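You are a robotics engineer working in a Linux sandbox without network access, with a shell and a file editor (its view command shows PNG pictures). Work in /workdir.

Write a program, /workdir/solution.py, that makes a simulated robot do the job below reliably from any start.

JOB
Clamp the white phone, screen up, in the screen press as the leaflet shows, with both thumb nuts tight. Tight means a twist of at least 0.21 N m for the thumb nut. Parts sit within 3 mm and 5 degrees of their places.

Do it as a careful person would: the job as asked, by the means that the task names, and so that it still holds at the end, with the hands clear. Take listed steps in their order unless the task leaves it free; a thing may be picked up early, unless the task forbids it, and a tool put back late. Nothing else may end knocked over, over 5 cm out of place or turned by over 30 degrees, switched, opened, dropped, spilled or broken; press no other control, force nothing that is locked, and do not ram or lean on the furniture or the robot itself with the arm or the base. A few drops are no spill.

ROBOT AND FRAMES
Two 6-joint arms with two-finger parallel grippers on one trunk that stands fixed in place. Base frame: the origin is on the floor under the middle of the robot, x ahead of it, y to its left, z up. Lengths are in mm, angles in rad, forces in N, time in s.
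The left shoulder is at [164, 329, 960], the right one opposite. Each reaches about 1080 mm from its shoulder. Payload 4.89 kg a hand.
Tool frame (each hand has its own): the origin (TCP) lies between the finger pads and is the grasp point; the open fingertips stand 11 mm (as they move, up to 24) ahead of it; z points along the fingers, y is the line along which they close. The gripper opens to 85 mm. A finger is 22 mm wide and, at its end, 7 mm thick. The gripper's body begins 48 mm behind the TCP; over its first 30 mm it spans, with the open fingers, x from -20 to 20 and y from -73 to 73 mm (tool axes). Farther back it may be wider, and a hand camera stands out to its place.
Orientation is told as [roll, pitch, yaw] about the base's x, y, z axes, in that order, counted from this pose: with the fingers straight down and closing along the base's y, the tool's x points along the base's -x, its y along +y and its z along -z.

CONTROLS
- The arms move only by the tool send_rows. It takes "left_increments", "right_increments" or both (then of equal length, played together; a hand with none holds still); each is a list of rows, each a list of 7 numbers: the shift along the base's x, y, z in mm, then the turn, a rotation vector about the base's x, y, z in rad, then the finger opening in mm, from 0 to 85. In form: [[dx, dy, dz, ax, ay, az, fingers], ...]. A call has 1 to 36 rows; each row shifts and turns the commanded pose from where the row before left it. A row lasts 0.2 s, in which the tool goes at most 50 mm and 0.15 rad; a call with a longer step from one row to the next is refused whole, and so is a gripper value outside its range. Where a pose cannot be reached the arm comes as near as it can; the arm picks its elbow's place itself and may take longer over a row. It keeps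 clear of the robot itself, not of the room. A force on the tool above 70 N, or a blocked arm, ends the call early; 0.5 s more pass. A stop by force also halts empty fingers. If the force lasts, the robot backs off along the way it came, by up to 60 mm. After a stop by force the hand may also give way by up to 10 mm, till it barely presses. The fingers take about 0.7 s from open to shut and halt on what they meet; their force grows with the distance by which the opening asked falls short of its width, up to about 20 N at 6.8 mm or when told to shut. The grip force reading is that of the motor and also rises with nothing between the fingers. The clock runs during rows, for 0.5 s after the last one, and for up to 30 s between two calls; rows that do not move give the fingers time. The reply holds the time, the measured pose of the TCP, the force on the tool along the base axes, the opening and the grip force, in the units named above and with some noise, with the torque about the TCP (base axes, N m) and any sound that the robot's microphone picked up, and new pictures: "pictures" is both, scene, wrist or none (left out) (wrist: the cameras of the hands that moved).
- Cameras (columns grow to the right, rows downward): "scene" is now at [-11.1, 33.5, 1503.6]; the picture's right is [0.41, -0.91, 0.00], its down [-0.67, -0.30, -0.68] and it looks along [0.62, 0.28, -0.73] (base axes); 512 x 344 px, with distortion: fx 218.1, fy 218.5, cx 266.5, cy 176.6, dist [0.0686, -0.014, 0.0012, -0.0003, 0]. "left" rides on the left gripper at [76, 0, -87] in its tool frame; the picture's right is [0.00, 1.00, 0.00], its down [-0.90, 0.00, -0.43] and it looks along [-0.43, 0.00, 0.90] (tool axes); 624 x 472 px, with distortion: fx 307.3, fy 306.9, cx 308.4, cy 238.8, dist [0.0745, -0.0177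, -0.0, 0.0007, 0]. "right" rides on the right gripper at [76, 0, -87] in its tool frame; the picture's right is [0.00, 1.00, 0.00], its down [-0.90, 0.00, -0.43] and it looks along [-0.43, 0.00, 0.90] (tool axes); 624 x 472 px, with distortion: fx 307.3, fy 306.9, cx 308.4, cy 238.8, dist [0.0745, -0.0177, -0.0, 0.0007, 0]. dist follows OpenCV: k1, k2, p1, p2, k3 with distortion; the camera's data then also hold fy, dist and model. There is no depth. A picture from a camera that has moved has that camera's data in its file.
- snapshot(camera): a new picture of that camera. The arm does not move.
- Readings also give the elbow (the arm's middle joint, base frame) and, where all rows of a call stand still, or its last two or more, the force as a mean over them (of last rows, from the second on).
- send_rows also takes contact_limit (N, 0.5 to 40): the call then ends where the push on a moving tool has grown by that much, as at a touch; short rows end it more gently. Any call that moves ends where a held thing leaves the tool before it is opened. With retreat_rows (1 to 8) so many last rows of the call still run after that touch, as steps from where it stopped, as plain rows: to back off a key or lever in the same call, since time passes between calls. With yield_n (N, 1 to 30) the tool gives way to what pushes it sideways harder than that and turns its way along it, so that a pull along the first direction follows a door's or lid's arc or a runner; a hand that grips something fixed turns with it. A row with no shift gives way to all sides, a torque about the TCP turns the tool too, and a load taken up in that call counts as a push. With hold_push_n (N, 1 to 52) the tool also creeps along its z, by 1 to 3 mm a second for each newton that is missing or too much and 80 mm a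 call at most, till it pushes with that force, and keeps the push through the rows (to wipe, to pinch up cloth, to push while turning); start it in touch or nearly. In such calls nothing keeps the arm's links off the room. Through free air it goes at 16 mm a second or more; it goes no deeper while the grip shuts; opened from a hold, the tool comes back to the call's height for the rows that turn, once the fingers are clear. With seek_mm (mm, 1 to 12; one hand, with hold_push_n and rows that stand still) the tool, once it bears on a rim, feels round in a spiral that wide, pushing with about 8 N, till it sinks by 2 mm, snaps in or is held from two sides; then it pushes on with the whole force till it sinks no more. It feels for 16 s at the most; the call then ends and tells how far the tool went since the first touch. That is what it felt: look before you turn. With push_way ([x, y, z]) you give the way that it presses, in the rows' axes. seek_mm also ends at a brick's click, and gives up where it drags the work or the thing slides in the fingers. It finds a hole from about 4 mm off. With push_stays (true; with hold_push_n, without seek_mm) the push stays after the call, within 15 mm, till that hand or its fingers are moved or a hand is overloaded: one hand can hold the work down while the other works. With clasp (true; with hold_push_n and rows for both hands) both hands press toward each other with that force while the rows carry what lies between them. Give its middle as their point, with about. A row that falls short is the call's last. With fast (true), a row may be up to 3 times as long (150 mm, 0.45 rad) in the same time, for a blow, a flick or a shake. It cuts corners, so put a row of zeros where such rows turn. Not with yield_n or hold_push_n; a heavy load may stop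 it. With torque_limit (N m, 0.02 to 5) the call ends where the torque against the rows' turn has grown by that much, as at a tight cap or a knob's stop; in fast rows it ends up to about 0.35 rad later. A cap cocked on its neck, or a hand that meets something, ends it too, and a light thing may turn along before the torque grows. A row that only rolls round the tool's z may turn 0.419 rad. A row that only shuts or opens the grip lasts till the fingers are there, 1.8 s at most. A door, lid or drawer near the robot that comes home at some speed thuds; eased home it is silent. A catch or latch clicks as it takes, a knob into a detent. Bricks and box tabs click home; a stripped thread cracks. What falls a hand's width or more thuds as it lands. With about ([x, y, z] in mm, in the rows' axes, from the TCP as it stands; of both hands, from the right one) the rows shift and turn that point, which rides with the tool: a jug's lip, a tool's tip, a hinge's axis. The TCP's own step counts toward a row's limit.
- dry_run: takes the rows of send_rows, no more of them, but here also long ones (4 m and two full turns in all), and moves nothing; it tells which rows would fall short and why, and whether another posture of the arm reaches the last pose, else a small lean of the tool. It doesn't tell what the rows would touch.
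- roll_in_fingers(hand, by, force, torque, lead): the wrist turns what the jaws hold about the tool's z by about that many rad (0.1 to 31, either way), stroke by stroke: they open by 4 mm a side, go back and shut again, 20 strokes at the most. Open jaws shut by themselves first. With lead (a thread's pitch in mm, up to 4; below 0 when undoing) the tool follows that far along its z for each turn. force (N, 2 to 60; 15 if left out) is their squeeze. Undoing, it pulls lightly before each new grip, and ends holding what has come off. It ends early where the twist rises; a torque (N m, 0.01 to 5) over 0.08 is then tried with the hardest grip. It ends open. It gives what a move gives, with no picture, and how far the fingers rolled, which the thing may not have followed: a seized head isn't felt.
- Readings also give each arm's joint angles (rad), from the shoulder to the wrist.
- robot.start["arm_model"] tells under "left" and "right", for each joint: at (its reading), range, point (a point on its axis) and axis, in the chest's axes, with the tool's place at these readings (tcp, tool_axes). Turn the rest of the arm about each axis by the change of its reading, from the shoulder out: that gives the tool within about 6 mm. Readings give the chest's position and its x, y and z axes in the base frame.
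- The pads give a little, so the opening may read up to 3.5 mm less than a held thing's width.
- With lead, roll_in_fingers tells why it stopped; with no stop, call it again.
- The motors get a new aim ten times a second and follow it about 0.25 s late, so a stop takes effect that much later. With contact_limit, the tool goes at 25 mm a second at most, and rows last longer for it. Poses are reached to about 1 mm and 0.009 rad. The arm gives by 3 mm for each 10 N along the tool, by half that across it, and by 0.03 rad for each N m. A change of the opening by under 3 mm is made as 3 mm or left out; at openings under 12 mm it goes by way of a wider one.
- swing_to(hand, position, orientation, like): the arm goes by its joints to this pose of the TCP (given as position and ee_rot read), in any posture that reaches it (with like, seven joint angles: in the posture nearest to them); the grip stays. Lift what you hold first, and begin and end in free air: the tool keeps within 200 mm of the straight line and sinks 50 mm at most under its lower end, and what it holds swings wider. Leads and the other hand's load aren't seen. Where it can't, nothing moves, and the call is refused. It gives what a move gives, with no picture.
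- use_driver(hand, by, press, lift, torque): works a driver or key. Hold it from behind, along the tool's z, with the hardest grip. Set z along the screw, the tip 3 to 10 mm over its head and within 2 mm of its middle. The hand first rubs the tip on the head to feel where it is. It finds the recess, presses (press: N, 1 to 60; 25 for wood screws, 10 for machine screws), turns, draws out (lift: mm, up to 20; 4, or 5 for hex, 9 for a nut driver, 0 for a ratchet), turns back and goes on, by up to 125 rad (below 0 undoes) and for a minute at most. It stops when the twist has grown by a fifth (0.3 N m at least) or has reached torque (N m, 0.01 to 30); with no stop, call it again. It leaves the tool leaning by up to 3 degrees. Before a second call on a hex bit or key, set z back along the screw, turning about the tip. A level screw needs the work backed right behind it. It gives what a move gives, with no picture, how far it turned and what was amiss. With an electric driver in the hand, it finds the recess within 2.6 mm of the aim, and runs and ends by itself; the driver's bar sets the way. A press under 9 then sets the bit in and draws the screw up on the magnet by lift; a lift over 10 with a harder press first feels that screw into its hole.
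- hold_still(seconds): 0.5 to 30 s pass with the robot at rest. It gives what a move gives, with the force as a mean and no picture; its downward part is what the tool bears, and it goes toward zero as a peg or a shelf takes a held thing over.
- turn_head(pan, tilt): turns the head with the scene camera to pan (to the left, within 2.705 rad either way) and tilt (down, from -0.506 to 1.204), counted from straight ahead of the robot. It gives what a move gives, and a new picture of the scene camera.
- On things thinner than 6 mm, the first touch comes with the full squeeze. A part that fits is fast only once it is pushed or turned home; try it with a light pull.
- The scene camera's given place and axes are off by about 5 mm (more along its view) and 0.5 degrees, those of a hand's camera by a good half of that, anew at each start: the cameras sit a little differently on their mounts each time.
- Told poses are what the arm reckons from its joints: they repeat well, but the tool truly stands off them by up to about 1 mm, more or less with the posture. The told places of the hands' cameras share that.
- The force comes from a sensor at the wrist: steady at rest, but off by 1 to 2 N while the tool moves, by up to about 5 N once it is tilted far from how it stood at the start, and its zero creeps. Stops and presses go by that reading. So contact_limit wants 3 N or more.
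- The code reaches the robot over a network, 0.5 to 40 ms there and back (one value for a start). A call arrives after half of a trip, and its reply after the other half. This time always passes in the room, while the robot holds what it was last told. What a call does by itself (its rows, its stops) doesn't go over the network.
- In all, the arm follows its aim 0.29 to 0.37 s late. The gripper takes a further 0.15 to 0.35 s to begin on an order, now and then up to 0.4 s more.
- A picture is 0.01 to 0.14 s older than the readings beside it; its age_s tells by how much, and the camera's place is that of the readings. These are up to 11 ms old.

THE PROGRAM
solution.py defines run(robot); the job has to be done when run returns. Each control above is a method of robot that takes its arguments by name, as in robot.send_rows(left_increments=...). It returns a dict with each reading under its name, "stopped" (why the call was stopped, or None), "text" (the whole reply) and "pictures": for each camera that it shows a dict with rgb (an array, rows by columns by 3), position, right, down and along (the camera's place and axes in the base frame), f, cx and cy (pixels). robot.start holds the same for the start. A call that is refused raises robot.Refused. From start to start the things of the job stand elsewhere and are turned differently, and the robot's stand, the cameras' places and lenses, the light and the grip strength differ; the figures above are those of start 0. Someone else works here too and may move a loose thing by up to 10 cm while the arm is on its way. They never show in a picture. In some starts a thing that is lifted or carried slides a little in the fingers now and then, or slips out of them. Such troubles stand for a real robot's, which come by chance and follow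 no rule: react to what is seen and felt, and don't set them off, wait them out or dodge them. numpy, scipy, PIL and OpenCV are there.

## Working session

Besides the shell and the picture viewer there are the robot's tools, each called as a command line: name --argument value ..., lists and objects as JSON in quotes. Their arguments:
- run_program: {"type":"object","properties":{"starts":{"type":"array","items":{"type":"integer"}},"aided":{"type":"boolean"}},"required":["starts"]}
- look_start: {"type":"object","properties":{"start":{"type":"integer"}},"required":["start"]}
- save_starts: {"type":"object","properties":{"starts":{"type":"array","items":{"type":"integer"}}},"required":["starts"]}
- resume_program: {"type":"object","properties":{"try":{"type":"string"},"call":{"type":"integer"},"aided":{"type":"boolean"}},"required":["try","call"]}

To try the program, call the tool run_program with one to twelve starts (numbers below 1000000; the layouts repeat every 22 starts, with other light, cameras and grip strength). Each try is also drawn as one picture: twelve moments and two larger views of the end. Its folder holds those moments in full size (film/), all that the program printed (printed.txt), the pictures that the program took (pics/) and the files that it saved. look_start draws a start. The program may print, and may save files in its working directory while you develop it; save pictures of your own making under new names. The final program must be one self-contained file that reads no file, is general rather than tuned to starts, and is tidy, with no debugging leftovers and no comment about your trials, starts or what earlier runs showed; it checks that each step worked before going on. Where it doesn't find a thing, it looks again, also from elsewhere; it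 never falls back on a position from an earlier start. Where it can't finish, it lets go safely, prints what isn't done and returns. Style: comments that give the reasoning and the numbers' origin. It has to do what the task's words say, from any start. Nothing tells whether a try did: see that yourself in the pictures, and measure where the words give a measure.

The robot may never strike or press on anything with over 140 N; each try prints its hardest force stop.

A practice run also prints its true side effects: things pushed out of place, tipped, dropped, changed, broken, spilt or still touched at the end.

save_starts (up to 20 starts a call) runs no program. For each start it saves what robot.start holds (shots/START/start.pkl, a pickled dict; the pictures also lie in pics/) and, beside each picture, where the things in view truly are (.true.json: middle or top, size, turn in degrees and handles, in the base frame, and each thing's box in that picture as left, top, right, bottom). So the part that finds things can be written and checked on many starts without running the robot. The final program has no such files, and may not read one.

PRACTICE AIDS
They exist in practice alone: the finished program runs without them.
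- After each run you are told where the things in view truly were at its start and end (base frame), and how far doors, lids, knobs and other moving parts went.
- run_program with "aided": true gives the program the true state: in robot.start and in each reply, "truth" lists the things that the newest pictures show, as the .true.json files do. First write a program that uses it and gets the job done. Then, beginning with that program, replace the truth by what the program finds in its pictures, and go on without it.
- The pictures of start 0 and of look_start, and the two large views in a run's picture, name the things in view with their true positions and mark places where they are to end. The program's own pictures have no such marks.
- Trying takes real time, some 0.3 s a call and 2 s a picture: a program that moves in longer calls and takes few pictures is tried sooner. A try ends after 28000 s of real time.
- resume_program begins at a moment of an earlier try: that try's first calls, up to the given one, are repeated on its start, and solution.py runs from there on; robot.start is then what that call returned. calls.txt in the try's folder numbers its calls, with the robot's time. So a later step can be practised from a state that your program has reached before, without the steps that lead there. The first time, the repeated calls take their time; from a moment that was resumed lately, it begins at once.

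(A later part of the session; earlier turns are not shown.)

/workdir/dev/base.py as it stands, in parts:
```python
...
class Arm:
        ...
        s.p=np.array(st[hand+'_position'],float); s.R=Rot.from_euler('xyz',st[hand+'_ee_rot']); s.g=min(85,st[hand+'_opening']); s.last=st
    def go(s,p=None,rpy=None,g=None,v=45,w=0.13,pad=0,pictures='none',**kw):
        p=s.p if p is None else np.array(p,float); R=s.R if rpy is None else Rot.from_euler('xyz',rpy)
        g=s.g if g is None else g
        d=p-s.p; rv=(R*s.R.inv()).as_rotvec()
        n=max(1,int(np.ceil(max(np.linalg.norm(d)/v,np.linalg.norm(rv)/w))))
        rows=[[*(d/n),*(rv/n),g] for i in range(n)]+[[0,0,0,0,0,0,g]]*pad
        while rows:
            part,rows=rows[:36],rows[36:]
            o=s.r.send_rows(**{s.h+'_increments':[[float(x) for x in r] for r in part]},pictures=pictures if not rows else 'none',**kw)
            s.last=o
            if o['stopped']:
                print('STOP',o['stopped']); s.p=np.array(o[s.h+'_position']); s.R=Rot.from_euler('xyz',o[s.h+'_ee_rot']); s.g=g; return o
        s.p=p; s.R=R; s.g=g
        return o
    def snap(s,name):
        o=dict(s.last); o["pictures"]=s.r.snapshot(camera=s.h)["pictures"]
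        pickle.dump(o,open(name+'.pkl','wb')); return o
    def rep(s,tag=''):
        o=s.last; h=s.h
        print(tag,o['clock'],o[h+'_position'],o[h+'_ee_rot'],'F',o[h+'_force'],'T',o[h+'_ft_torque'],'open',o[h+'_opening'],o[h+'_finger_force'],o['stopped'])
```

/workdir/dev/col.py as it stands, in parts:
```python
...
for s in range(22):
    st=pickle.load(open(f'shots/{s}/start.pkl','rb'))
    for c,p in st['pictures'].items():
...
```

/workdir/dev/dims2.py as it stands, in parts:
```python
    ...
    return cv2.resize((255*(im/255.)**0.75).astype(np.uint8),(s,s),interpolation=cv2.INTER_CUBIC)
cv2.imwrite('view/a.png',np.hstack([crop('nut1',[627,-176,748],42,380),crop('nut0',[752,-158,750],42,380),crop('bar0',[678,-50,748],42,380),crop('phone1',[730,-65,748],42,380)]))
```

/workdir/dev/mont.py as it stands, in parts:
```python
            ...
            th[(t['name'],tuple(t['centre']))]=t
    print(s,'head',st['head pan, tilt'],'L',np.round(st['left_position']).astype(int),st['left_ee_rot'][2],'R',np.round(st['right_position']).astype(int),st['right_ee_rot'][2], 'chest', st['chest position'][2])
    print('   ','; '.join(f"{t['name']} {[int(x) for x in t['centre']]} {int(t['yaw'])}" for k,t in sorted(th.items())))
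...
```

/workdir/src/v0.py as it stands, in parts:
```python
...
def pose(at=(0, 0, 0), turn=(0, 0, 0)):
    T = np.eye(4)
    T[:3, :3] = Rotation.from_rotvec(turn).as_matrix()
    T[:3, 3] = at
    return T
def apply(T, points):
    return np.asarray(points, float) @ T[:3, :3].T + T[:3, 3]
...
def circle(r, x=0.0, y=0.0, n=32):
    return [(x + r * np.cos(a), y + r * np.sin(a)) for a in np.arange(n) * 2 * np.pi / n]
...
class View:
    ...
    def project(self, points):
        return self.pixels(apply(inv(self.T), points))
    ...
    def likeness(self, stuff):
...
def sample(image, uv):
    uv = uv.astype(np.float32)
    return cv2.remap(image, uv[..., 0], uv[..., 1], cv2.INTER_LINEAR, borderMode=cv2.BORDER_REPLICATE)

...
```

View /workdir/runs/006_start10/film.png

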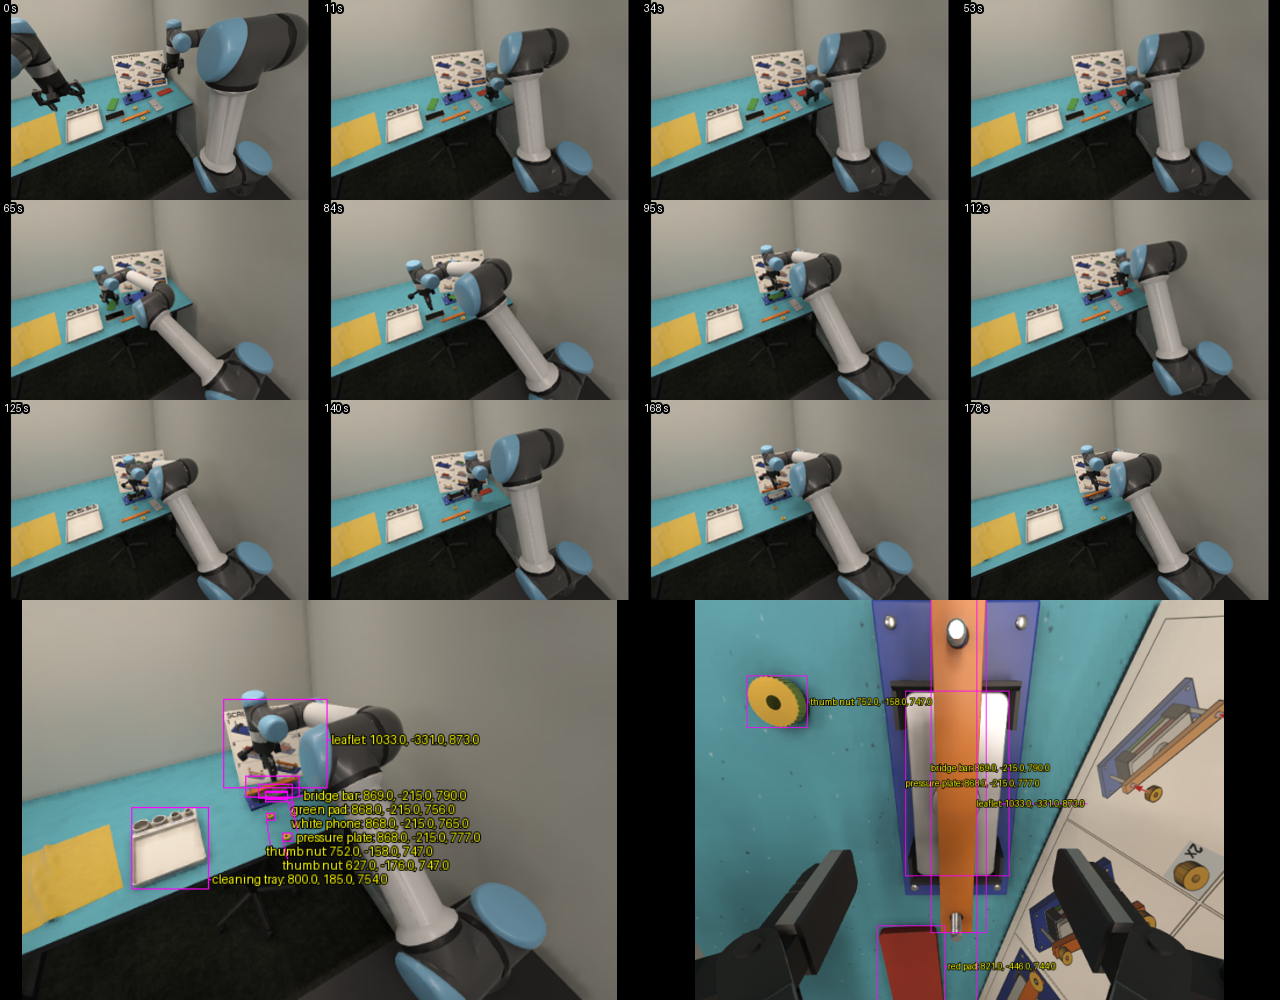

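```bash
cd /workdir; cat > dev/wall.py <<'E'
import sys; sys.path[:0]=['dev','src']
from v0 import *
import pickle,json
out=[]
for s in range(22):
    st=pickle.load(open(f'shots/{s}/start.pkl','rb')); v=View(st['pictures']['scene'])
    a=np.radians(45) if s in(0,15) else 0
    T=pose([0,0,0],[0,0,a])
    xs=np.arange(1200,520,-2.); ys=np.arange(200,-800,-2.)
    X,Y=np.meshgrid(xs,ys,indexing='ij')
    uv=v.project(apply(T,np.c_[X.ravel(),Y.ravel(),np.full(X.size,740)])).reshape(*X.shape,2)
    im=sample(v.rgb,uv); t=sample(v.likeness('table'),uv)
    rows=(xs>680)&(xs<900); ye=np.median([ys[np.nonzero(r>.5)[0].max()] for r in t[rows]])
    xe=np.median([xs[np.nonzero(c>.5)[0].max()] for c in t.T[(ys<0)&(ys>-500)]])
    xs2=np.arange(300,1100,10.); ys2=np.arange(-400,-900,-2.)
    X,Y=np.meshgrid(xs2,ys2,indexing='ij')
    uv=v.project(apply(T,np.c_[X.ravel(),Y.ravel(),np.zeros(X.size)])).reshape(*X.shape,2)
    g=np.median(sample(v.rgb,uv).mean(2),axis=0); yw=ys2[np.argmax(np.gradient(np.log(g+5)))]
    print(s,'table right',ye,'front',xe,'floor line',yw,'diff',yw-ye,end=' | ' if s%2==0 else '\n')
    im=im[:,:,::-1].astype(np.uint8).copy(); cv2.putText(im,str(s),(5,330),0,0.8,(0,255,255),2)
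    cv2.circle(im,(int((200+420)/2),int((1200-60)/2)),463,(0,0,255),1)
    out.append(im)
sel=[0,1,4,7,8,9,11,17,20]
cv2.imwrite('view/a.png',np.vstack([np.hstack([out[i] for i in sel[r*3:r*3+3]]) for r in range(3)]))
for n in ('look2','shut2','held2'):
    o=pickle.load(open(f'runs/006_start10/{n}.pkl','rb')); print(o['right_position'],o['right_ee_rot'],o['right_joint angles'],o['right_elbow'],o['stopped'])
E
python3 dev/wall.py
```

```text
0 table right -546.0 front 610.0 floor line -546.0 diff 0.0 | 1 table right -588.0 front 586.0 floor line -584.0 diff 4.0
2 table right -614.0 front 588.0 floor line -622.0 diff -8.0 | 3 table right -574.0 front 602.0 floor line -580.0 diff -6.0
4 table right -568.0 front 590.0 floor line -564.0 diff 4.0 | 5 table right -670.0 front 594.0 floor line -668.0 diff 2.0
6 table right -586.0 front 596.0 floor line -590.0 diff -4.0 | 7 table right -570.0 front 598.0 floor line -574.0 diff -4.0
8 table right -594.0 front 656.0 floor line -604.0 diff -10.0 | 9 table right -684.0 front 598.0 floor line -686.0 diff -2.0
10 table right -588.0 front 584.0 floor line -600.0 diff -12.0 | 11 table right -646.0 front 654.0 floor line -638.0 diff 8.0
12 table right -582.0 front 592.0 floor line -592.0 diff -10.0 | 13 table right -592.0 front 602.0 floor line -600.0 diff -8.0
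14 table right -572.0 front 592.0 floor line -576.0 diff -4.0 | 15 table right -510.0 front 584.0 floor line -518.0 diff -8.0
16 table right -622.0 front 594.0 floor line -624.0 diff -2.0 | 17 table right -584.0 front 596.0 floor line -578.0 diff 6.0
18 table right -562.0 front 600.0 floor line -594.0 diff -32.0 | 19 table right -676.0 front 590.0 floor line -672.0 diff 4.0
20 table right -798.0 front 574.0 floor line -568.0 diff 230.0 | 21 table right -584.0 front 588.0 floor line -600.0 diff -16.0
[821.7, -436.2, 859.3] [-0.002, 0.0, -1.51] [-0.201, 0.766, 0.0, 1.241, 2.005, 1.571, 1.309] [349.9, -472.0, 1266.0] None
[823.6, -425.4, 813.6] [0.011, -0.007, -1.504] [-0.182, 0.817, 0.0, 1.279, 2.108, 1.574, 1.321] [365.9, -468.9, 1250.9] None
[819.6, -437.0, 854.3] [0.002, -0.005, -1.494] [-0.201, 0.764, 0.0, 1.258, 2.026, 1.574, 1.295] [350.1, -472.0, 1267.0] None
```

View /workdir/view/a.png

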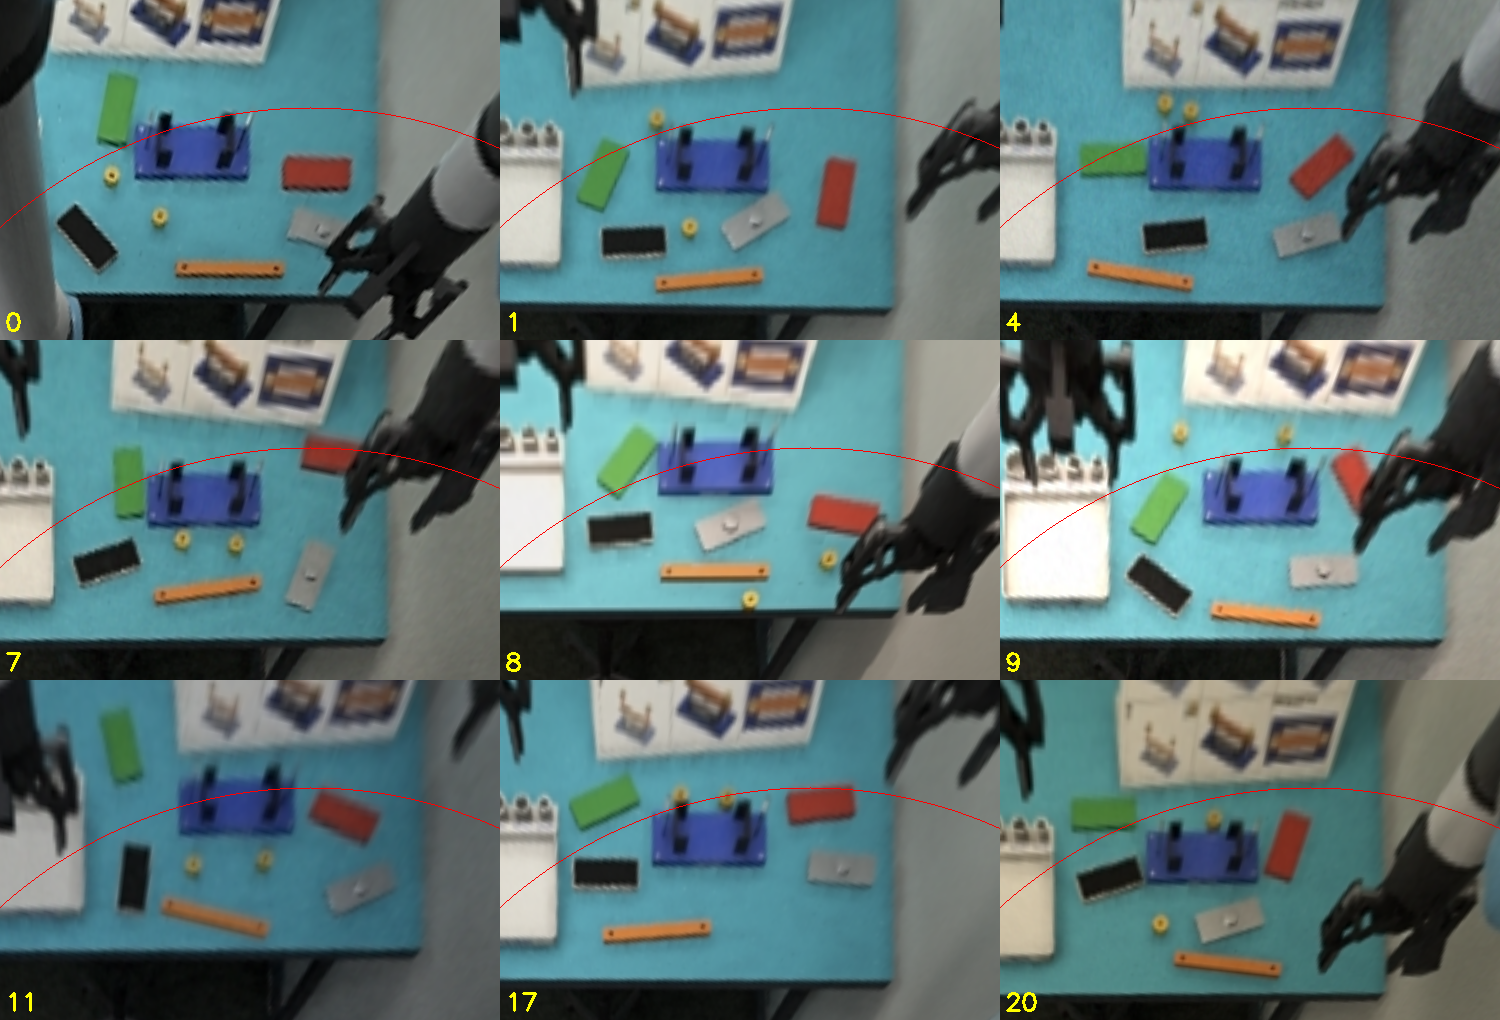

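```bash
cd /workdir; cat dev/base.py > solution.py; cat >> solution.py <<'E'
tip=lambda g:np.interp(g,(0,24,45,60,72,85),[24.3,24,21.9,19.2,16.1,11.1])
def run(robot):
    a=Arm(robot,'right'); b=Arm(robot,'left')
    b.go([450,450,1100])
    T={}
    for t in robot.start['truth']: T.setdefault(t['name'],[]).append(t)
    C=np.array([867.7,-215.1]); z=752
    a.go([680,-400,900])
    for k,(n,w,h) in enumerate([('green pad',58,8),('white phone',60,9.5),('red pad',58,8),('pressure plate',60,16),('bridge bar',24,10)]):
        t=T[n][0]; yaw=np.radians((t['yaw']+100)%180-100); c=np.array(t['centre'][:2])
        if k==0: c=np.array([881.2,-21.1])
        if k==2: c=np.array([820.4,-446.3])
        th=0.3*(k==2); tz=tip(w)*np.cos(th)+11*np.sin(th)
        a.go([c[0],c[1],860],[0,-th,yaw],g=85,pad=3); a.snap(f'look{k}')
        a.go([c[0],c[1],790],g=w+16,pad=3)
        a.go([c[0],c[1],741.2+tz],v=10,pad=2)
        a.go(g=0,pad=2); a.rep('shut'); a.snap(f'shut{k}')
        a.go([c[0],c[1],860],v=20,pad=3); a.snap(f'held{k}')
        py=np.pi/2*np.sign(yaw)
        a.go([*C,860],[0,-th,py],v=25)
        a.go([*C,(788 if k<4 else 819)+1.2+tz],v=15,pad=3); a.snap(f'hover{k}')
        o=a.go([*C,z+1.2+tz-2],v=2,contact_limit=6); a.rep('placed')
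        a.snap(f'placed{k}')
        a.go(g=w+14,pad=1); a.go([*C,860],v=20,pad=2); a.go(g=85,pad=1); o=a.snap(f'after{k}')
        z+=h
    for k,(c,s) in enumerate([([751.8,-157.9],[867.6,-125.1]),([627,-176.7],[867.85,-305.1])]):
        a.go([*c,850],[0,0,0],g=85,pad=2); a.snap(f'nlook{k}')
        a.go([*c,800],g=48,pad=3)
        a.go([*c,743+tip(29)],v=10,pad=2)
        a.go(g=0,pad=2); a.rep('shut'); a.snap(f'nshut{k}')
        a.go([*c,860],v=20); a.go([*s,860],v=25); a.go([*s,819+3+tip(29)],v=10,pad=3); a.rep('hover'); a.snap(f'nhover{k}')
        o=a.go([*s,808+3+tip(29)],v=1,contact_limit=5); a.rep('on');a.snap(f'non{k}')
        o=a.last=robot.roll_in_fingers(hand='right',by=12.6,lead=1.25,torque=0.06)
        print([l for l in o['text'].split('\n') if not l.startswith(('left','chest','head'))]); o=a.snap(f'nrolled{k}')
        print([(t['centre'],t['yaw']) for t in robot.snapshot(camera='right')['truth'] if 'nut' in t['name']])
        a.p=np.array(o['right_position']); a.R=Rot.from_euler('xyz',o['right_ee_rot']); a.g=o['right_opening']
        a.go([*s,870],v=20)
E
```

```text
(no output)
```

run_program --starts '[10]' --aided true

```text
start 10: the program ran to its end; ended at 229 s after 119 calls; force stops 0; side effects: none; picture: runs/007_start10/film.png
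truly, at the start (base frame, mm): green pad middle [882.0, -21.0, 744.0], turned -29.0 degrees; white phone middle [753.0, -9.0, 745.0], turned -92.0 degrees; red pad middle [821.0, -446.0, 744.0], turned -87.0 degrees; pressure plate middle [715.0, -312.0, 748.0], turned -173.0 degrees; bridge bar middle [678.0, -140.0, 745.0], turned 90.0 degrees; thumb nut middle [752.0, -158.0, 747.0], turned 54.0 degrees; thumb nut middle [627.0, -176.0, 747.0], turned 81.0 degrees; leaflet middle [1033.0, -331.0, 873.0], turned -103.0 degrees
truly, at the end (base frame, mm): green pad middle [868.0, -215.0, 756.0], turned -91.0 degrees; white phone middle [869.0, -215.0, 765.0], turned -90.0 degrees; red pad middle [867.0, -216.0, 773.0], turned -90.0 degrees; pressure plate middle [868.0, -215.0, 785.0], turned -90.0 degrees; bridge bar middle [654.0, -148.0, 745.0], turned 84.0 degrees; thumb nut middle [868.0, -125.0, 816.0], turned 65.0 degrees; thumb nut middle [899.0, -335.0, 755.0], turned -17.0 degrees; leaflet middle [1033.0, -331.0, 873.0], turned -103.0 degrees
nded pose is now the measured one
placed 116.0 [867.4, -214.8, 817.1] [-0.002, 0.0, -1.571] F [-0.3, -0.4, 2.8] T [-0.01, -0.01, 0.01] open 0.0 13.4 None
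shut 130.3 [752.4, -157.6, 765.6] [-0.002, -0.002, 0.0] F [0.0, -0.6, 0.8] T [0.04, -0.01, 0.01] open 28.4 22.1 None
hover 135.2 [868.2, -124.2, 844.3] [-0.002, -0.002, 0.0] F [0.1, -0.3, 0.0] T [0.05, 0.0, 0.01] open 28.1 21.7 None
STOP stopped in row 10 (right hand): the force on the tool changed by as much as was asked; the commanded pose now lies on the row's line, as far along as the tool got
on 137.9 [869.2, -125.3, 835.7] [-0.002, -0.005, 0.0] F [3.2, -1.5, -0.2] T [0.05, -0.09, 0.01] open 26.9 21.5 stopped in row 10 (right hand): the force on the tool changed by as much as was asked; the commanded pose now lies on the row's line, as far along as the tool got
['clock: 190.8', 'right_position: [868.0, -125.0, 833.6]', 'right_ee_rot: [0.0, -0.005, -0.042]', 'right_force: [0.1, -0.3, 0.3]', 'right_mean force: [0.17, -0.44, 0.2]', 'right_ft_torque: [0.03, 0.02, -0.01]', 'right_opening: 41.1', 'right_finger_force: 0.0', 'right_joint angles: [0.194, 1.049, 0.0, 0.77, 1.824, 1.573, 0.236]', 'right_elbow: [419.9, -342.1, 1172.0]', 'fingers rolled: 12.601', 'strokes: 6']
[([868.0, -125.0, 816.0], 65.0), ([619.0, -175.0, 747.0], 80.0)]
shut 199.3 [628.5, -176.0, 773.3] [-0.007, -0.016, -0.002] F [-1.0, -0.2, 15.7] T [-0.12, -0.08, 0.03] open 27.5 22.2 None
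hover 205.4 [868.5, -305.6, 845.7] [0.0, -0.007, -0.002] F [0.7, 0.0, 2.0] T [0.03, 0.04, 0.01] open 27.5 21.6 None
STOP stopped in row 5 (right hand): the force on the tool changed by as much as was asked; the commanded pose now lies on the row's line, as far along as the tool got
on 207.0 [868.3, -305.4, 845.2] [0.0, -0.006, -0.002] F [0.2, -0.1, 0.9] T [0.04, 0.05, 0.02] open 27.5 22.0 stopped in row 5 (right hand): the force on the tool changed by as much as was asked; the commanded pose now lies on the row's line, as far along as the tool got
['clock: 228.2', 'right_position: [868.2, -305.0, 842.3]', 'right_ee_rot: [-0.002, -0.009, 0.522]', 'right_force: [0.2, -0.5, 0.3]', 'right_mean force: [0.26, -0.39, 0.41]', 'right_ft_torque: [0.04, 0.03, 0.04]', 'right_opening: 0.0', 'right_finger_force: 15.8', 'right_joint angles: [-0.024, 0.911, 0.0, 1.018, 1.936, 1.567, -0.546]', 'right_elbow: [395.8, -420.9, 1221.0]', 'fingers rolled: 2.618', 'strokes: 2', 'stopped: the grip shut on nothing']
[([868.0, -125.0, 816.0], 65.0), ([899.0, -335.0, 755.0], -17.0)]
```

```bash
cd /workdir; cut -c1-170 runs/007_start10/printed.txt | head -16; cat > dev/show.py <<'E'
import sys,pickle,cv2,numpy as np
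d=sys.argv[1]; ims=[]
for n in sys.argv[2:]:
    o=pickle.load(open(f'{d}/{n}.pkl','rb')); p=list(o['pictures'].values())[0]
    im=cv2.resize(p['rgb'][::-1,::-1,::-1],(468,354),interpolation=cv2.INTER_AREA); cv2.putText(im,n,(200,30),0,0.6,(0,255,255),2); ims.append(im)
while len(ims)%3: ims.append(ims[0]*0)
cv2.imwrite('view/a.png',np.vstack([np.hstack(ims[i:i+3]) for i in range(0,len(ims),3)]))
E
python3 dev/show.py runs/007_start10 hover0 hover1 hover3 look4 shut4 nhover0
```

```text
shut 11.7 [881.0, -20.8, 761.5] [-0.002, -0.002, -0.506] F [-0.3, -0.6, 3.2] T [0.03, -0.01, 0.01] open 57.1 22.1 None
STOP stopped in row 8 (right hand): the force on the tool changed by as much as was asked; the commanded pose now lies on the row's line, as far along as the tool got
placed 20.6 [867.4, -215.1, 799.1] [0.0, -0.002, -1.569] F [0.1, -0.2, -0.3] T [0.01, 0.02, 0.0] open 57.1 21.4 stopped in row 8 (right hand): the force on the tool chang
shut 33.3 [753.3, -9.3, 760.5] [0.002, 0.002, -1.606] F [0.4, -0.3, 0.5] T [0.03, 0.04, 0.02] open 59.2 21.1 None
STOP stopped in row 14 (right hand): the force on the tool changed by as much as was asked; the commanded pose now lies on the row's line, as far along as the tool got
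placed 43.7 [868.8, -215.1, 785.8] [0.004, 0.004, -1.571] F [0.4, -0.4, 1.5] T [0.09, 0.09, 0.03] open 59.2 22.1 stopped in row 14 (right hand): the force on the tool cha
shut 55.8 [819.8, -446.3, 763.8] [-0.003, -0.304, -1.52] F [0.7, -0.6, 3.4] T [0.04, 0.12, -0.03] open 57.1 21.5 None
STOP stopped in row 11 (right hand): the force on the tool changed by as much as was asked; the commanded pose now lies on the row's line, as far along as the tool got
placed 66.0 [867.2, -215.4, 793.4] [0.0, -0.304, -1.569] F [0.2, -1.0, 1.8] T [0.09, 0.06, 0.0] open 57.1 21.8 stopped in row 11 (right hand): the force on the tool chang
shut 79.9 [714.8, -311.3, 760.8] [-0.004, 0.0, 0.115] F [-0.6, -0.1, 3.1] T [0.01, 0.01, 0.02] open 59.7 21.2 None
placed 89.5 [867.3, -214.7, 797.9] [-0.007, 0.0, 1.562] F [1.8, -1.3, 4.1] T [0.02, 0.07, -0.23] open 59.2 21.8 None
shut 106.2 [677.4, -139.1, 764.8] [-0.007, 0.005, -1.571] F [-0.5, -0.2, 1.0] T [-0.16, -0.06, -0.03] open 24.0 21.4 None
STOP stopped in row 5 (right hand): the held thing left the tool; the commanded pose is now the measured one
placed 116.0 [867.4, -214.8, 817.1] [-0.002, 0.0, -1.571] F [-0.3, -0.4, 2.8] T [-0.01, -0.01, 0.01] open 0.0 13.4 None
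shut 130.3 [752.4, -157.6, 765.6] [-0.002, -0.002, 0.0] F [0.0, -0.6, 0.8] T [0.04, -0.01, 0.01] open 28.4 22.1 None
hover 135.2 [868.2, -124.2, 844.3] [-0.002, -0.002, 0.0] F [0.1, -0.3, 0.0] T [0.05, 0.0, 0.01] open 28.1 21.7 None
```

View /workdir/view/a.png

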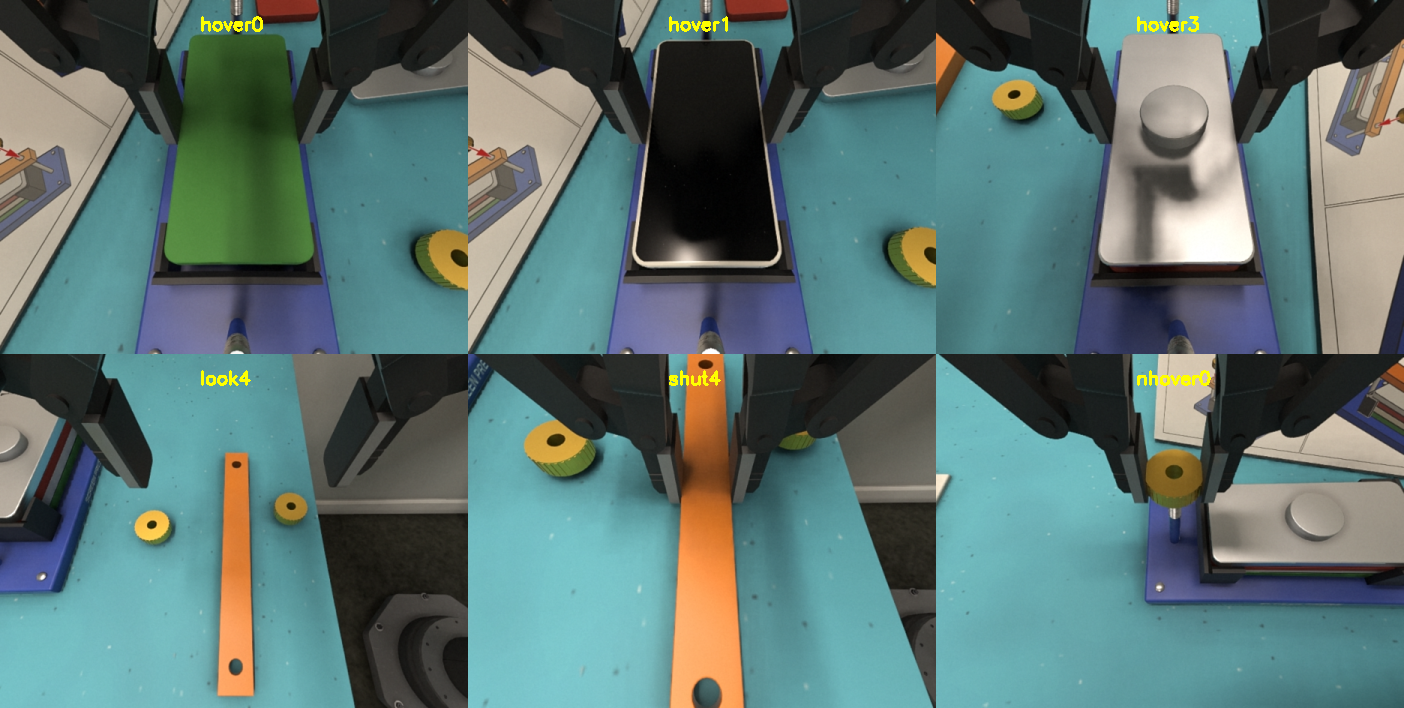

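```bash
cd /workdir; sed -n 66,76p runs/007_start10/calls.txt | tr '\n' ';'; cat dev/base.py > solution.py; cat >> solution.py <<'E'
tip=lambda g:np.interp(g,(0,24,45,60,72,85),[24.3,24,21.9,19.2,16.1,11.1])
def settle(a,p,rpy,n=4):
    p=np.array(p); R=Rot.from_euler('xyz',rpy)
    for i in range(n):
        o=a.last; e=p-o['right_position']; w=(R*Rot.from_euler('xyz',o['right_ee_rot']).inv()).as_rotvec()
        print('  err',e.round(1),(w*1000).round(0),end='')
        if i<n-1: a.go(a.p+e,(Rot.from_rotvec(w)*a.R).as_euler('xyz'),pad=1)
    print()
def run(robot):
    a=Arm(robot,'right')
    C=np.array([867.7,-215.1]); z=793.5; w=24; tz=tip(w); c=[677.7,-140.1]; yaw=np.radians(-90.34); k=4
    a.go([*c,860],[0,0,yaw],g=85,pad=3); settle(a,[*c,860],[0,0,yaw],5)
    a.go([*c,790],g=w+16,pad=3)
    a.go([*c,741.2+tz],v=10,pad=2);settle(a,[*c,741.2+tz],[0,0,yaw],5)
    a.go(g=0,pad=2); a.rep('shut')
    a.go([*c,860],v=20,pad=3)
    py=np.radians(-89.92)
    a.go([*C,860],[0,0,py],v=25)
    a.go([*C,819+1.2+tz],v=15,pad=3); settle(a,[*C,819+1.2+tz],[0,0,py],5); a.snap(f'hover{k}')
    o=a.go(a.p-[0,0,27],v=2,contact_limit=6); a.rep('placed')
    a.snap(f'placed{k}')
    a.go(g=w+14,pad=1); a.go([*C,860],v=20,pad=2); a.go(g=85,pad=1); o=a.snap(f'after{k}')
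    def roll(s,**kw):
        o=a.last=robot.roll_in_fingers(hand='right',lead=1.25,**kw)
        print(kw,[l for l in o['text'].split('\n') if not l.startswith(('left','chest','head','right_j','right_el','right_f'))])
        print('   ',[(t['centre'][2],t['yaw'],t['tilt']) for t in robot.snapshot(camera='right')['truth'] if 'nut' in t['name'] or 'bar' in t['name']])
        a.p=np.array(o['right_position']); a.R=Rot.from_euler('xyz',o['right_ee_rot']); a.g=o['right_opening']
    for k,(c,s) in enumerate([([751.8,-157.9],[867.6,-125.1]),([627,-176.7],[867.85,-305.1])]):
        a.go([*c,850],[0,0,0],g=85,pad=2)
        a.go([*c,800],g=48,pad=3)
        a.go([*c,743+tip(29)],v=10,pad=2);settle(a,[*c,743+tip(29)],[0,0,0],2)
        a.go(g=0,pad=2); a.rep('shut'); a.snap(f'nshut{k}')
        a.go([*c,860],v=20); a.go([*s,860],v=25); a.go([*s,819+3+tip(29)],v=10,pad=3); settle(a,[*s,819+3+tip(29)],[0,0,0],3); a.snap(f'nhover{k}')
        o=a.go(a.p-[0,0,14],v=1,contact_limit=6); a.rep('on');a.snap(f'non{k}')
        roll(s,by=12.6); a.snap(f'nrolled{k}')
        if k==0: a.go([*s,870],v=20)
    roll(s,by=31)
    print(a.last.keys())
E
```

```text
66 89.5 s snapshot;67 91.8 s send_rows;68 93.6 s send_rows;69 95.0 s send_rows;70 95.0 s snapshot;71 101.3 s send_rows;72 101.3 s snapshot;73 102.9 s send_rows;74 104.5 s send_rows;75 106.2 s send_rows;76 106.2 s snapshot;
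```

resume_program --try "007_start10" --call 69 --aided true

```text
start 10: the program ran to its end; ended at 168 s after 63 calls; force stops 1, the hardest at 70 N; side effects: none; picture: runs/008_start10/film.png
truly, at the start (base frame, mm): green pad middle [882.0, -21.0, 744.0], turned -29.0 degrees; white phone middle [753.0, -9.0, 745.0], turned -92.0 degrees; red pad middle [821.0, -446.0, 744.0], turned -87.0 degrees; pressure plate middle [715.0, -312.0, 748.0], turned -173.0 degrees; bridge bar middle [678.0, -140.0, 745.0], turned 90.0 degrees; thumb nut middle [752.0, -158.0, 747.0], turned 54.0 degrees; thumb nut middle [627.0, -176.0, 747.0], turned 81.0 degrees; leaflet middle [1033.0, -331.0, 873.0], turned -103.0 degrees
truly, at the end (base frame, mm): green pad middle [868.0, -215.0, 756.0], turned -91.0 degrees; white phone middle [869.0, -215.0, 765.0], turned -90.0 degrees; red pad middle [867.0, -216.0, 773.0], turned -90.0 degrees; pressure plate middle [867.0, -214.0, 785.0], turned -90.0 degrees; bridge bar middle [687.0, -158.0, 745.0], turned 89.0 degrees; thumb nut middle [752.0, -158.0, 747.0], turned 54.0 degrees; thumb nut middle [627.0, -176.0, 747.0], turned 81.0 degrees; cleaning tray middle [800.0, 185.0, 754.0], turned -90.0 degrees; leaflet middle [1033.0, -331.0, 873.0], turned -103.0 degrees; lab stool middle [894.0, 17.0, 280.0], turned 20.0 degrees
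64.3] [0.035, 0.025, -2.885] F [0.0, -0.6, 0.9] T [0.06, -0.01, 0.03] open 0.0 11.8 stopped in row 5 (right hand): the force on the tool changed by as much as was asked; the commanded pose now lies on the row's line, as far along as the tool got
{'by': 12.6} ['clock: 146.0', 'right_position: [793.9, -31.3, 764.4]', 'right_ee_rot: [0.035, 0.025, -2.885]', 'right_mean force: [-0.31, -0.62, 0.46]', 'right_opening: 0.0', 'fingers rolled: 0.0', 'strokes: 0', 'stopped: the jaws are shut, and hold nothing']
    [(745.0, 89.0, 0), (747.0, 54.0, 0), (747.0, 81.0, 0)]
STOP stopped in row 4 (right hand): the force on the tool passed its limit at 70 N (the readings are from after the stop); the commanded pose is now the measured one
  err [-179.8 -136.4   13.5] [ -21.    5. 2902.]  err [-179.8 -136.7    5.6] [ -19.    8. 2902.]
shut 154.9 [807.9, -37.1, 763.7] [0.002, 0.014, -2.901] F [-7.0, 3.2, 35.6] T [0.09, 0.51, -0.01] open 26.9 16.9 None
STOP stopped in row 3 (right hand): the held thing left the tool; the commanded pose is now the measured one
  err [  57.1 -245.8   62.5] [ -26.   18. 2929.]  err [  57.1 -245.9   62.5] [ -29.   35. 2929.]  err [  57.1 -245.9   62.5] [ -29.   35. 2929.]
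on 163.8 [810.3, -60.1, 768.6] [0.026, 0.017, -2.929] F [0.4, 0.0, 0.5] T [-0.02, 0.06, 0.01] open 0.0 16.5 None
{'by': 12.6} ['clock: 165.9', 'right_position: [810.4, -60.1, 768.8]', 'right_ee_rot: [0.026, 0.017, -2.929]', 'right_mean force: [0.22, 0.01, 0.55]', 'right_opening: 0.0', 'stops so far: 1, the hardest at 70 N', 'fingers rolled: 0.0', 'strokes: 0', 'stopped: the jaws are shut, and hold nothing']
    [(745.0, 89.0, 0), (747.0, 54.0, 0), (747.0, 81.0, 0)]
{'by': 31} ['clock: 168.2', 'right_position: [810.4, -60.1, 768.8]', 'right_ee_rot: [0.026, 0.017, -2.929]', 'right_mean force: [0.25, 0.04, 0.59]', 'right_opening: 0.0', 'stops so far: 1, the hardest at 70 N', 'fingers rolled: 0.0', 'strokes: 0', 'stopped: the jaws are shut, and hold nothing']
    [(745.0, 89.0, 0), (747.0, 54.0, 0), (747.0, 81.0, 0)]
dict_keys(['stopped', 'text', 'clock', 'left_position', 'left_ee_rot', 'left_force', 'left_mean force', 'left_ft_torque', 'left_opening', 'left_finger_force', 'left_joint angles', 'left_elbow', 'right_position', 'right_ee_rot', 'right_force', 'right_mean force', 'right_ft_torque', 'right_opening', 'right_finger_force', 'right_joint angles', 'right_elbow', 'chest position', 'chest axes', 'head pan, tilt', 'stops so far', 'fingers rolled', 'strokes', 'truth', 'pictures'])
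```

```bash
cd /workdir; d=$(ls -d runs/* | tail -1); echo $d; cut -c1-330 $d/printed.txt | head -14
```

```text
runs/008_start10
  err [-88.8  35.1   0.5] [  -6.    8. 1491.]  err [-88.4  33.8   0.4] [  -6.    8. 1493.]  err [-87.6  33.    0.3] [1.000e+00 9.000e+00 1.486e+03]  err [-87.   32.    0.2] [   4.   10. 1484.]  err [-86.4  31.5   0.2] [   4.   10. 1484.]
  err [-115.7   40.5  -63.3] [   5.   16. 1505.]  err [-115.    39.8  -62.9] [   5.   16. 1497.]  err [-114.5   38.4  -63.4] [   5.   16. 1497.]  err [-113.6   37.9  -62. ] [   5.   16. 1497.]  err [-113.    36.4  -62.3] [  16.   20. 1495.]
shut 109.9 [790.7, -176.6, 827.5] [0.023, 0.002, -3.072] F [-0.4, -0.5, 0.2] T [0.06, -0.05, 0.01] open 0.0 14.9 None
  err [ 36.9 -27.2   3.7] [  13.   28. 1520.]  err [ 36.4 -28.    3.7] [  23.   29. 1519.]  err [ 36.4 -28.    3.8] [  23.   29. 1519.]  err [ 35.8 -29.    3.7] [  23.   29. 1519.]  err [ 35.8 -28.9   3.7] [  23.   29. 1519.]
placed 120.3 [831.6, -185.9, 813.5] [0.033, 0.003, -3.089] F [-0.2, -0.5, 0.1] T [0.06, -0.03, 0.0] open 0.0 15.1 None
  err [ 82.2 -96.6  -3.9] [ -22.   35. 2866.]  err [ 82.3 -97.1  -3.6] [ -23.   42. 2866.]
STOP stopped in row 1 (right hand): the held thing left the tool; the commanded pose is now the measured one
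shut 134.8 [673.8, -60.4, 773.7] [0.028, 0.024, -2.869] F [-0.9, -1.7, 3.2] T [0.01, 0.04, -0.01] open 0.0 11.9 stopped in row 1 (right hand): the held thing left the tool; the commanded pose is now the measured one
  err [ 73.7 -91.9  80.8] [ -44.   46. 2885.]  err [ 74.1 -93.3  80.8] [ -43.   46. 2885.]  err [ 74.  -93.3  80.8] [ -43.   46. 2885.]
STOP stopped in row 5 (right hand): the force on the tool changed by as much as was asked; the commanded pose now lies on the row's line, as far along as the tool got
on 143.8 [793.9, -31.3, 764.3] [0.035, 0.025, -2.885] F [0.0, -0.6, 0.9] T [0.06, -0.01, 0.03] open 0.0 11.8 stopped in row 5 (right hand): the force on the tool changed by as much as was asked; the commanded pose now lies on the row's line, as far along as the tool got
{'by': 12.6} ['clock: 146.0', 'right_position: [793.9, -31.3, 764.4]', 'right_ee_rot: [0.035, 0.025, -2.885]', 'right_mean force: [-0.31, -0.62, 0.46]', 'right_opening: 0.0', 'fingers rolled: 0.0', 'strokes: 0', 'stopped: the jaws are shut, and hold nothing']
    [(745.0, 89.0, 0), (747.0, 54.0, 0), (747.0, 81.0, 0)]
STOP stopped in row 4 (right hand): the force on the tool passed its limit at 70 N (the readings are from after the stop); the commanded pose is now the measured one
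```

```bash
cd /workdir; cat > src/a0.py <<'E'

DOWN = np.diag([-1.0, 1.0, -1.0])
UP = np.array([0.0, 0.0, 1.0])
def turn_between(A, B):
    return Rotation.from_matrix(B[:3, :3] @ A[:3, :3].T).as_rotvec()
def shifted(T, by):
    return pose(by) @ T
def tip(opening):
    return float(np.interp(opening, (0, 24, 45, 60, 72, 85), (24.3, 24.0, 21.9, 19.2, 16.1, 11.1)))

class Arm:
    def __init__(self, robot, hand):
        self.robot, self.hand = robot, hand
        self.note(robot.start)
        self.aim = self.T.copy()
        self.fingers = min(self.opening, 85.0)
    def note(self, reply):
        self.reply = reply
        self.T = pose(reply[self.hand + "_position"])
        self.T[:3, :3] = Rotation.from_euler("xyz", reply[self.hand + "_ee_rot"]).as_matrix() @ DOWN
        self.opening = reply[self.hand + "_opening"]
        self.force = np.array(reply[self.hand + "_force"])
    def follow(self, poses, speed=35.0, spin=0.12, rest=1, **options):
        rows, at = [], self.aim
        for T in poses:
            shift, turn = T[:3, 3] - at[:3, 3], turn_between(at, T)
            n = max(1, int(np.ceil(max(np.linalg.norm(shift) / speed, np.linalg.norm(turn) / spin))))
            rows += [[*(shift / n).tolist(), *(turn / n).tolist(), self.fingers]] * n
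            at = T
        rows += [[0.0] * 6 + [self.fingers]] * rest
        for i in range(0, len(rows), 36):
            self.note(self.robot.send_rows(**{self.hand + "_increments": rows[i:i + 36]}, **options))
            if self.reply["stopped"]:
                print('STOP',self.reply['stopped'][:70])
                self.aim = self.T.copy()
                return False
        self.aim = at.copy()
        if np.linalg.norm(at[:3,3]-self.T[:3,3])>8: raise RuntimeError(self.reply['text'])
        return True
    def grip(self,g):
        self.fingers=float(g); return self.follow([],rest=1)
    def err(self,T):
        return T[:3,3]-self.T[:3,3], turn_between(self.T,T)
    def nudge(self,e,w,**k):
        T=self.aim.copy(); T[:3,3]+=e; T[:3,:3]=Rotation.from_rotvec(w).as_matrix()@T[:3,:3]; return self.follow([T],**k)
    def snap(s,name):
        import pickle
        o=dict(s.reply); o["pictures"]=s.robot.snapshot(camera=s.hand)["pictures"]; pickle.dump(o,open(name+'.pkl','wb')); return o
    def rep(s,tag=''):
        o=s.reply; h=s.hand
        print(tag,o['clock'],o[h+'_position'],o[h+'_ee_rot'],'F',o[h+'_force'],'T',o[h+'_ft_torque'],'open',o[h+'_opening'])
def tool(p,yaw,pitch=0):
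    T=pose(p); T[:3,:3]=Rotation.from_euler('xyz',[0,pitch,yaw]).as_matrix()@DOWN; return T
E
cat src/v0.py src/a0.py > solution.py; cat >> solution.py <<'E'
np.set_printoptions(suppress=True)
def settle(a,T,n=4,gain=1):
    for i in range(n):
        e,w=a.err(T); print(' ',*e.round(1),'/',*(w*1000).round().astype(int),end=' |')
        if i==0: a.follow([],rest=2)
        elif i<n-1: a.nudge(e*gain,w*gain)
    print()
def run(robot):
    a=Arm(robot,'right')
    C=np.array([867.7,-215.1]); z=793.5; w=24; tz=tip(w); c=[677.7,-140.1]; yaw=np.radians(89.66); k=4
    for p,y,g in (([800,-300,880],0.8,1),([900,-120,880],0.0,1),([700,-200,850],-1.0,0.6),([868,-215,870],0.5,0.6),([*c,860],yaw,0.6)):
        a.follow([tool(p,y)]); settle(a,tool(p,y),8,g)
    a.fingers=40.; a.follow([tool([*c,790],yaw)])
    T=tool([*c,741.2+tz],yaw); a.follow([T],speed=10); settle(a,T,5)
    a.grip(0); a.rep('shut')
    a.follow([tool([*c,860],yaw)],speed=20)
    py=np.radians(90.08)
    a.follow([tool([*C,860],py)],speed=25)
    T=tool([*C,819+1.2+tz],py); a.follow([T],speed=15); settle(a,T,5); a.snap(f'hover{k}')
    for i in range(7):
        ok=a.nudge([0,0,-4],[0,0,0],speed=2,contact_limit=8); a.rep('placing')
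        if not ok: break
    a.snap(f'placed{k}')
    a.grip(38); a.follow([tool([*C,880],py)],speed=20); a.grip(85); o=a.snap(f'after{k}')
    def roll(s,**kw):
        o=robot.roll_in_fingers(hand='right',lead=1.25,**kw); a.note(o); a.aim=a.T.copy(); a.fingers=a.opening
        print(kw,[l for l in o['text'].split('\n') if not l.startswith(('left','chest','head','right_j','right_el','right_f'))])
        print('   ',[(t['centre'][2],t['yaw'],t['tilt']) for t in robot.snapshot(camera='right')['truth'] if 'nut' in t['name'] or 'bar' in t['name']])
    for k,(c,s) in enumerate([([751.8,-157.9],[867.6,-125.1]),([627,-176.7],[867.85,-305.1])]):
        a.follow([tool([*c,870],0)]); a.fingers=48.
        a.follow([tool([*c,800],0)])
        T=tool([*c,743+tip(29)],0); a.follow([T],speed=10); settle(a,T,3)
        a.grip(0); a.rep('shut'); a.snap(f'nshut{k}')
        T=tool([*s,819+3+tip(29)],0); a.follow([tool([*c,865],0),tool([*s,865],0),T],speed=20); settle(a,T,4); a.snap(f'nhover{k}')
        a.nudge([0,0,-14],[0,0,0],speed=1,contact_limit=6); a.rep('on'); a.snap(f'non{k}')
        roll(s,by=12.6); a.snap(f'nrolled{k}')
        if k==0: a.nudge([0,0,40],[0,0,0])
    roll(s,by=31)
E
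```

```text
(no output)
```

resume_program --try "007_start10" --call 69 --aided true

```text
start 10: the program ran to its end; ended at 384 s after 104 calls; force stops 0; side effects: none; picture: runs/009_start10/film.png
truly, at the start (base frame, mm): green pad middle [882.0, -21.0, 744.0], turned -29.0 degrees; white phone middle [753.0, -9.0, 745.0], turned -92.0 degrees; red pad middle [821.0, -446.0, 744.0], turned -87.0 degrees; pressure plate middle [715.0, -312.0, 748.0], turned -173.0 degrees; bridge bar middle [678.0, -140.0, 745.0], turned 90.0 degrees; thumb nut middle [752.0, -158.0, 747.0], turned 54.0 degrees; thumb nut middle [627.0, -176.0, 747.0], turned 81.0 degrees; leaflet middle [1033.0, -331.0, 873.0], turned -103.0 degrees
truly, at the end (base frame, mm): green pad middle [868.0, -215.0, 756.0], turned -91.0 degrees; white phone middle [869.0, -215.0, 765.0], turned -90.0 degrees; red pad middle [867.0, -216.0, 773.0], turned -90.0 degrees; pressure plate middle [867.0, -214.0, 785.0], turned -90.0 degrees; bridge bar middle [868.0, -215.0, 798.0], turned 90.0 degrees; thumb nut middle [868.0, -125.0, 816.0], turned 56.0 degrees; thumb nut middle [868.0, -305.0, 812.0], turned 96.0 degrees; leaflet middle [1033.0, -331.0, 873.0], turned -103.0 degrees
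214.7, 839.8] [0.004, 0.003, 1.567] F [-0.3, -0.4, -0.9] T [0.04, -0.04, 0.03] open 24.0
placing 164.7 [868.2, -214.7, 836.1] [0.004, 0.003, 1.567] F [0.0, -0.2, -0.9] T [-0.01, 0.02, 0.03] open 24.0
placing 165.9 [868.5, -214.7, 831.7] [0.002, 0.003, 1.567] F [0.0, -0.2, -1.0] T [0.02, 0.01, 0.03] open 24.0
placing 167.2 [868.2, -214.7, 828.1] [0.002, 0.003, 1.567] F [0.2, -0.1, -0.9] T [0.01, 0.02, 0.04] open 24.0
placing 168.4 [868.4, -214.5, 824.1] [0.004, 0.003, 1.567] F [0.2, -0.6, -0.7] T [0.07, 0.01, 0.02] open 24.0
placing 169.6 [868.1, -214.8, 820.1] [0.004, 0.003, 1.567] F [-0.1, -0.3, -0.9] T [0.03, 0.01, 0.02] open 24.0
placing 170.8 [868.3, -214.8, 818.6] [0.002, 0.003, 1.567] F [-0.4, -0.3, 3.4] T [0.02, 0.05, 0.03] open 24.0
  -0.7 -0.3 -1.0 / -4 0 5 |  -0.7 -0.3 -1.0 / -4 0 5 |  0.4 -0.6 0.0 / 5 -5 -3 |
shut 186.3 [751.4, -157.3, 766.5] [-0.005, 0.005, 0.003] F [0.3, -0.4, 0.3] T [0.02, 0.06, 0.01] open 28.4
  0.1 -1.3 -0.9 / -4 2 5 |  0.1 -1.2 -1.0 / -4 2 5 |  -0.1 0.1 0.1 / 3 -3 -5 |  -0.2 0.2 0.3 / -3 2 5 |
STOP stopped in row 10 (right hand): the force on the tool changed by as mu
on 195.4 [867.3, -125.2, 836.5] [0.003, 0.0, -0.005] F [-0.2, -0.2, 0.3] T [0.0, 0.0, 0.0] open 28.4
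{'by': 12.6} ['clock: 246.6', 'right_position: [867.8, -125.2, 833.6]', 'right_ee_rot: [0.011, 0.004, -0.042]', 'right_mean force: [-0.03, -0.26, 0.34]', 'right_opening: 43.2', 'fingers rolled: 12.601', 'strokes: 6']
    [(798.0, 90.0, 0), (816.0, 56.0, 0), (747.0, 81.0, 0)]
  0.1 0.1 0.3 / 2 -3 0 |  0.1 0.2 0.3 / 2 -3 0 |  0.1 0.2 0.3 / 2 -3 0 |
shut 257.2 [626.8, -176.7, 766.1] [0.0, 0.001, 0.0] F [-0.1, -0.3, 0.6] T [0.05, 0.0, 0.03] open 28.4
  0.1 0.0 0.7 / 3 2 0 |  0.1 -0.1 0.5 / 3 2 0 |  0.4 0.0 -0.2 / -2 -5 0 |  -0.5 0.3 -0.2 / 3 2 0 |
STOP stopped in row 10 (right hand): the force on the tool changed by as mu
on 267.8 [868.2, -305.1, 836.3] [-0.003, -0.002, 0.0] F [-0.5, -0.6, 0.2] T [0.06, 0.0, 0.03] open 28.4
{'by': 12.6} ['clock: 319.0', 'right_position: [868.5, -305.1, 833.9]', 'right_ee_rot: [0.005, -0.012, -0.03]', 'right_mean force: [-0.42, -0.36, 0.01]', 'right_opening: 43.2', 'fingers rolled: 12.601', 'strokes: 6']
    [(798.0, 90.0, 0), (816.0, 56.0, 0), (816.0, 74.0, 0)]
{'by': 31} ['clock: 383.9', 'right_position: [867.8, -305.0, 830.0]', 'right_ee_rot: [0.014, 0.005, -2.649]', 'right_mean force: [-0.26, -0.7, -0.23]', 'right_opening: 42.0', 'fingers rolled: 18.326', 'strokes: 7']
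    [(798.0, 90.0, 0), (816.0, 56.0, 0), (812.0, 96.0, 0)]
```

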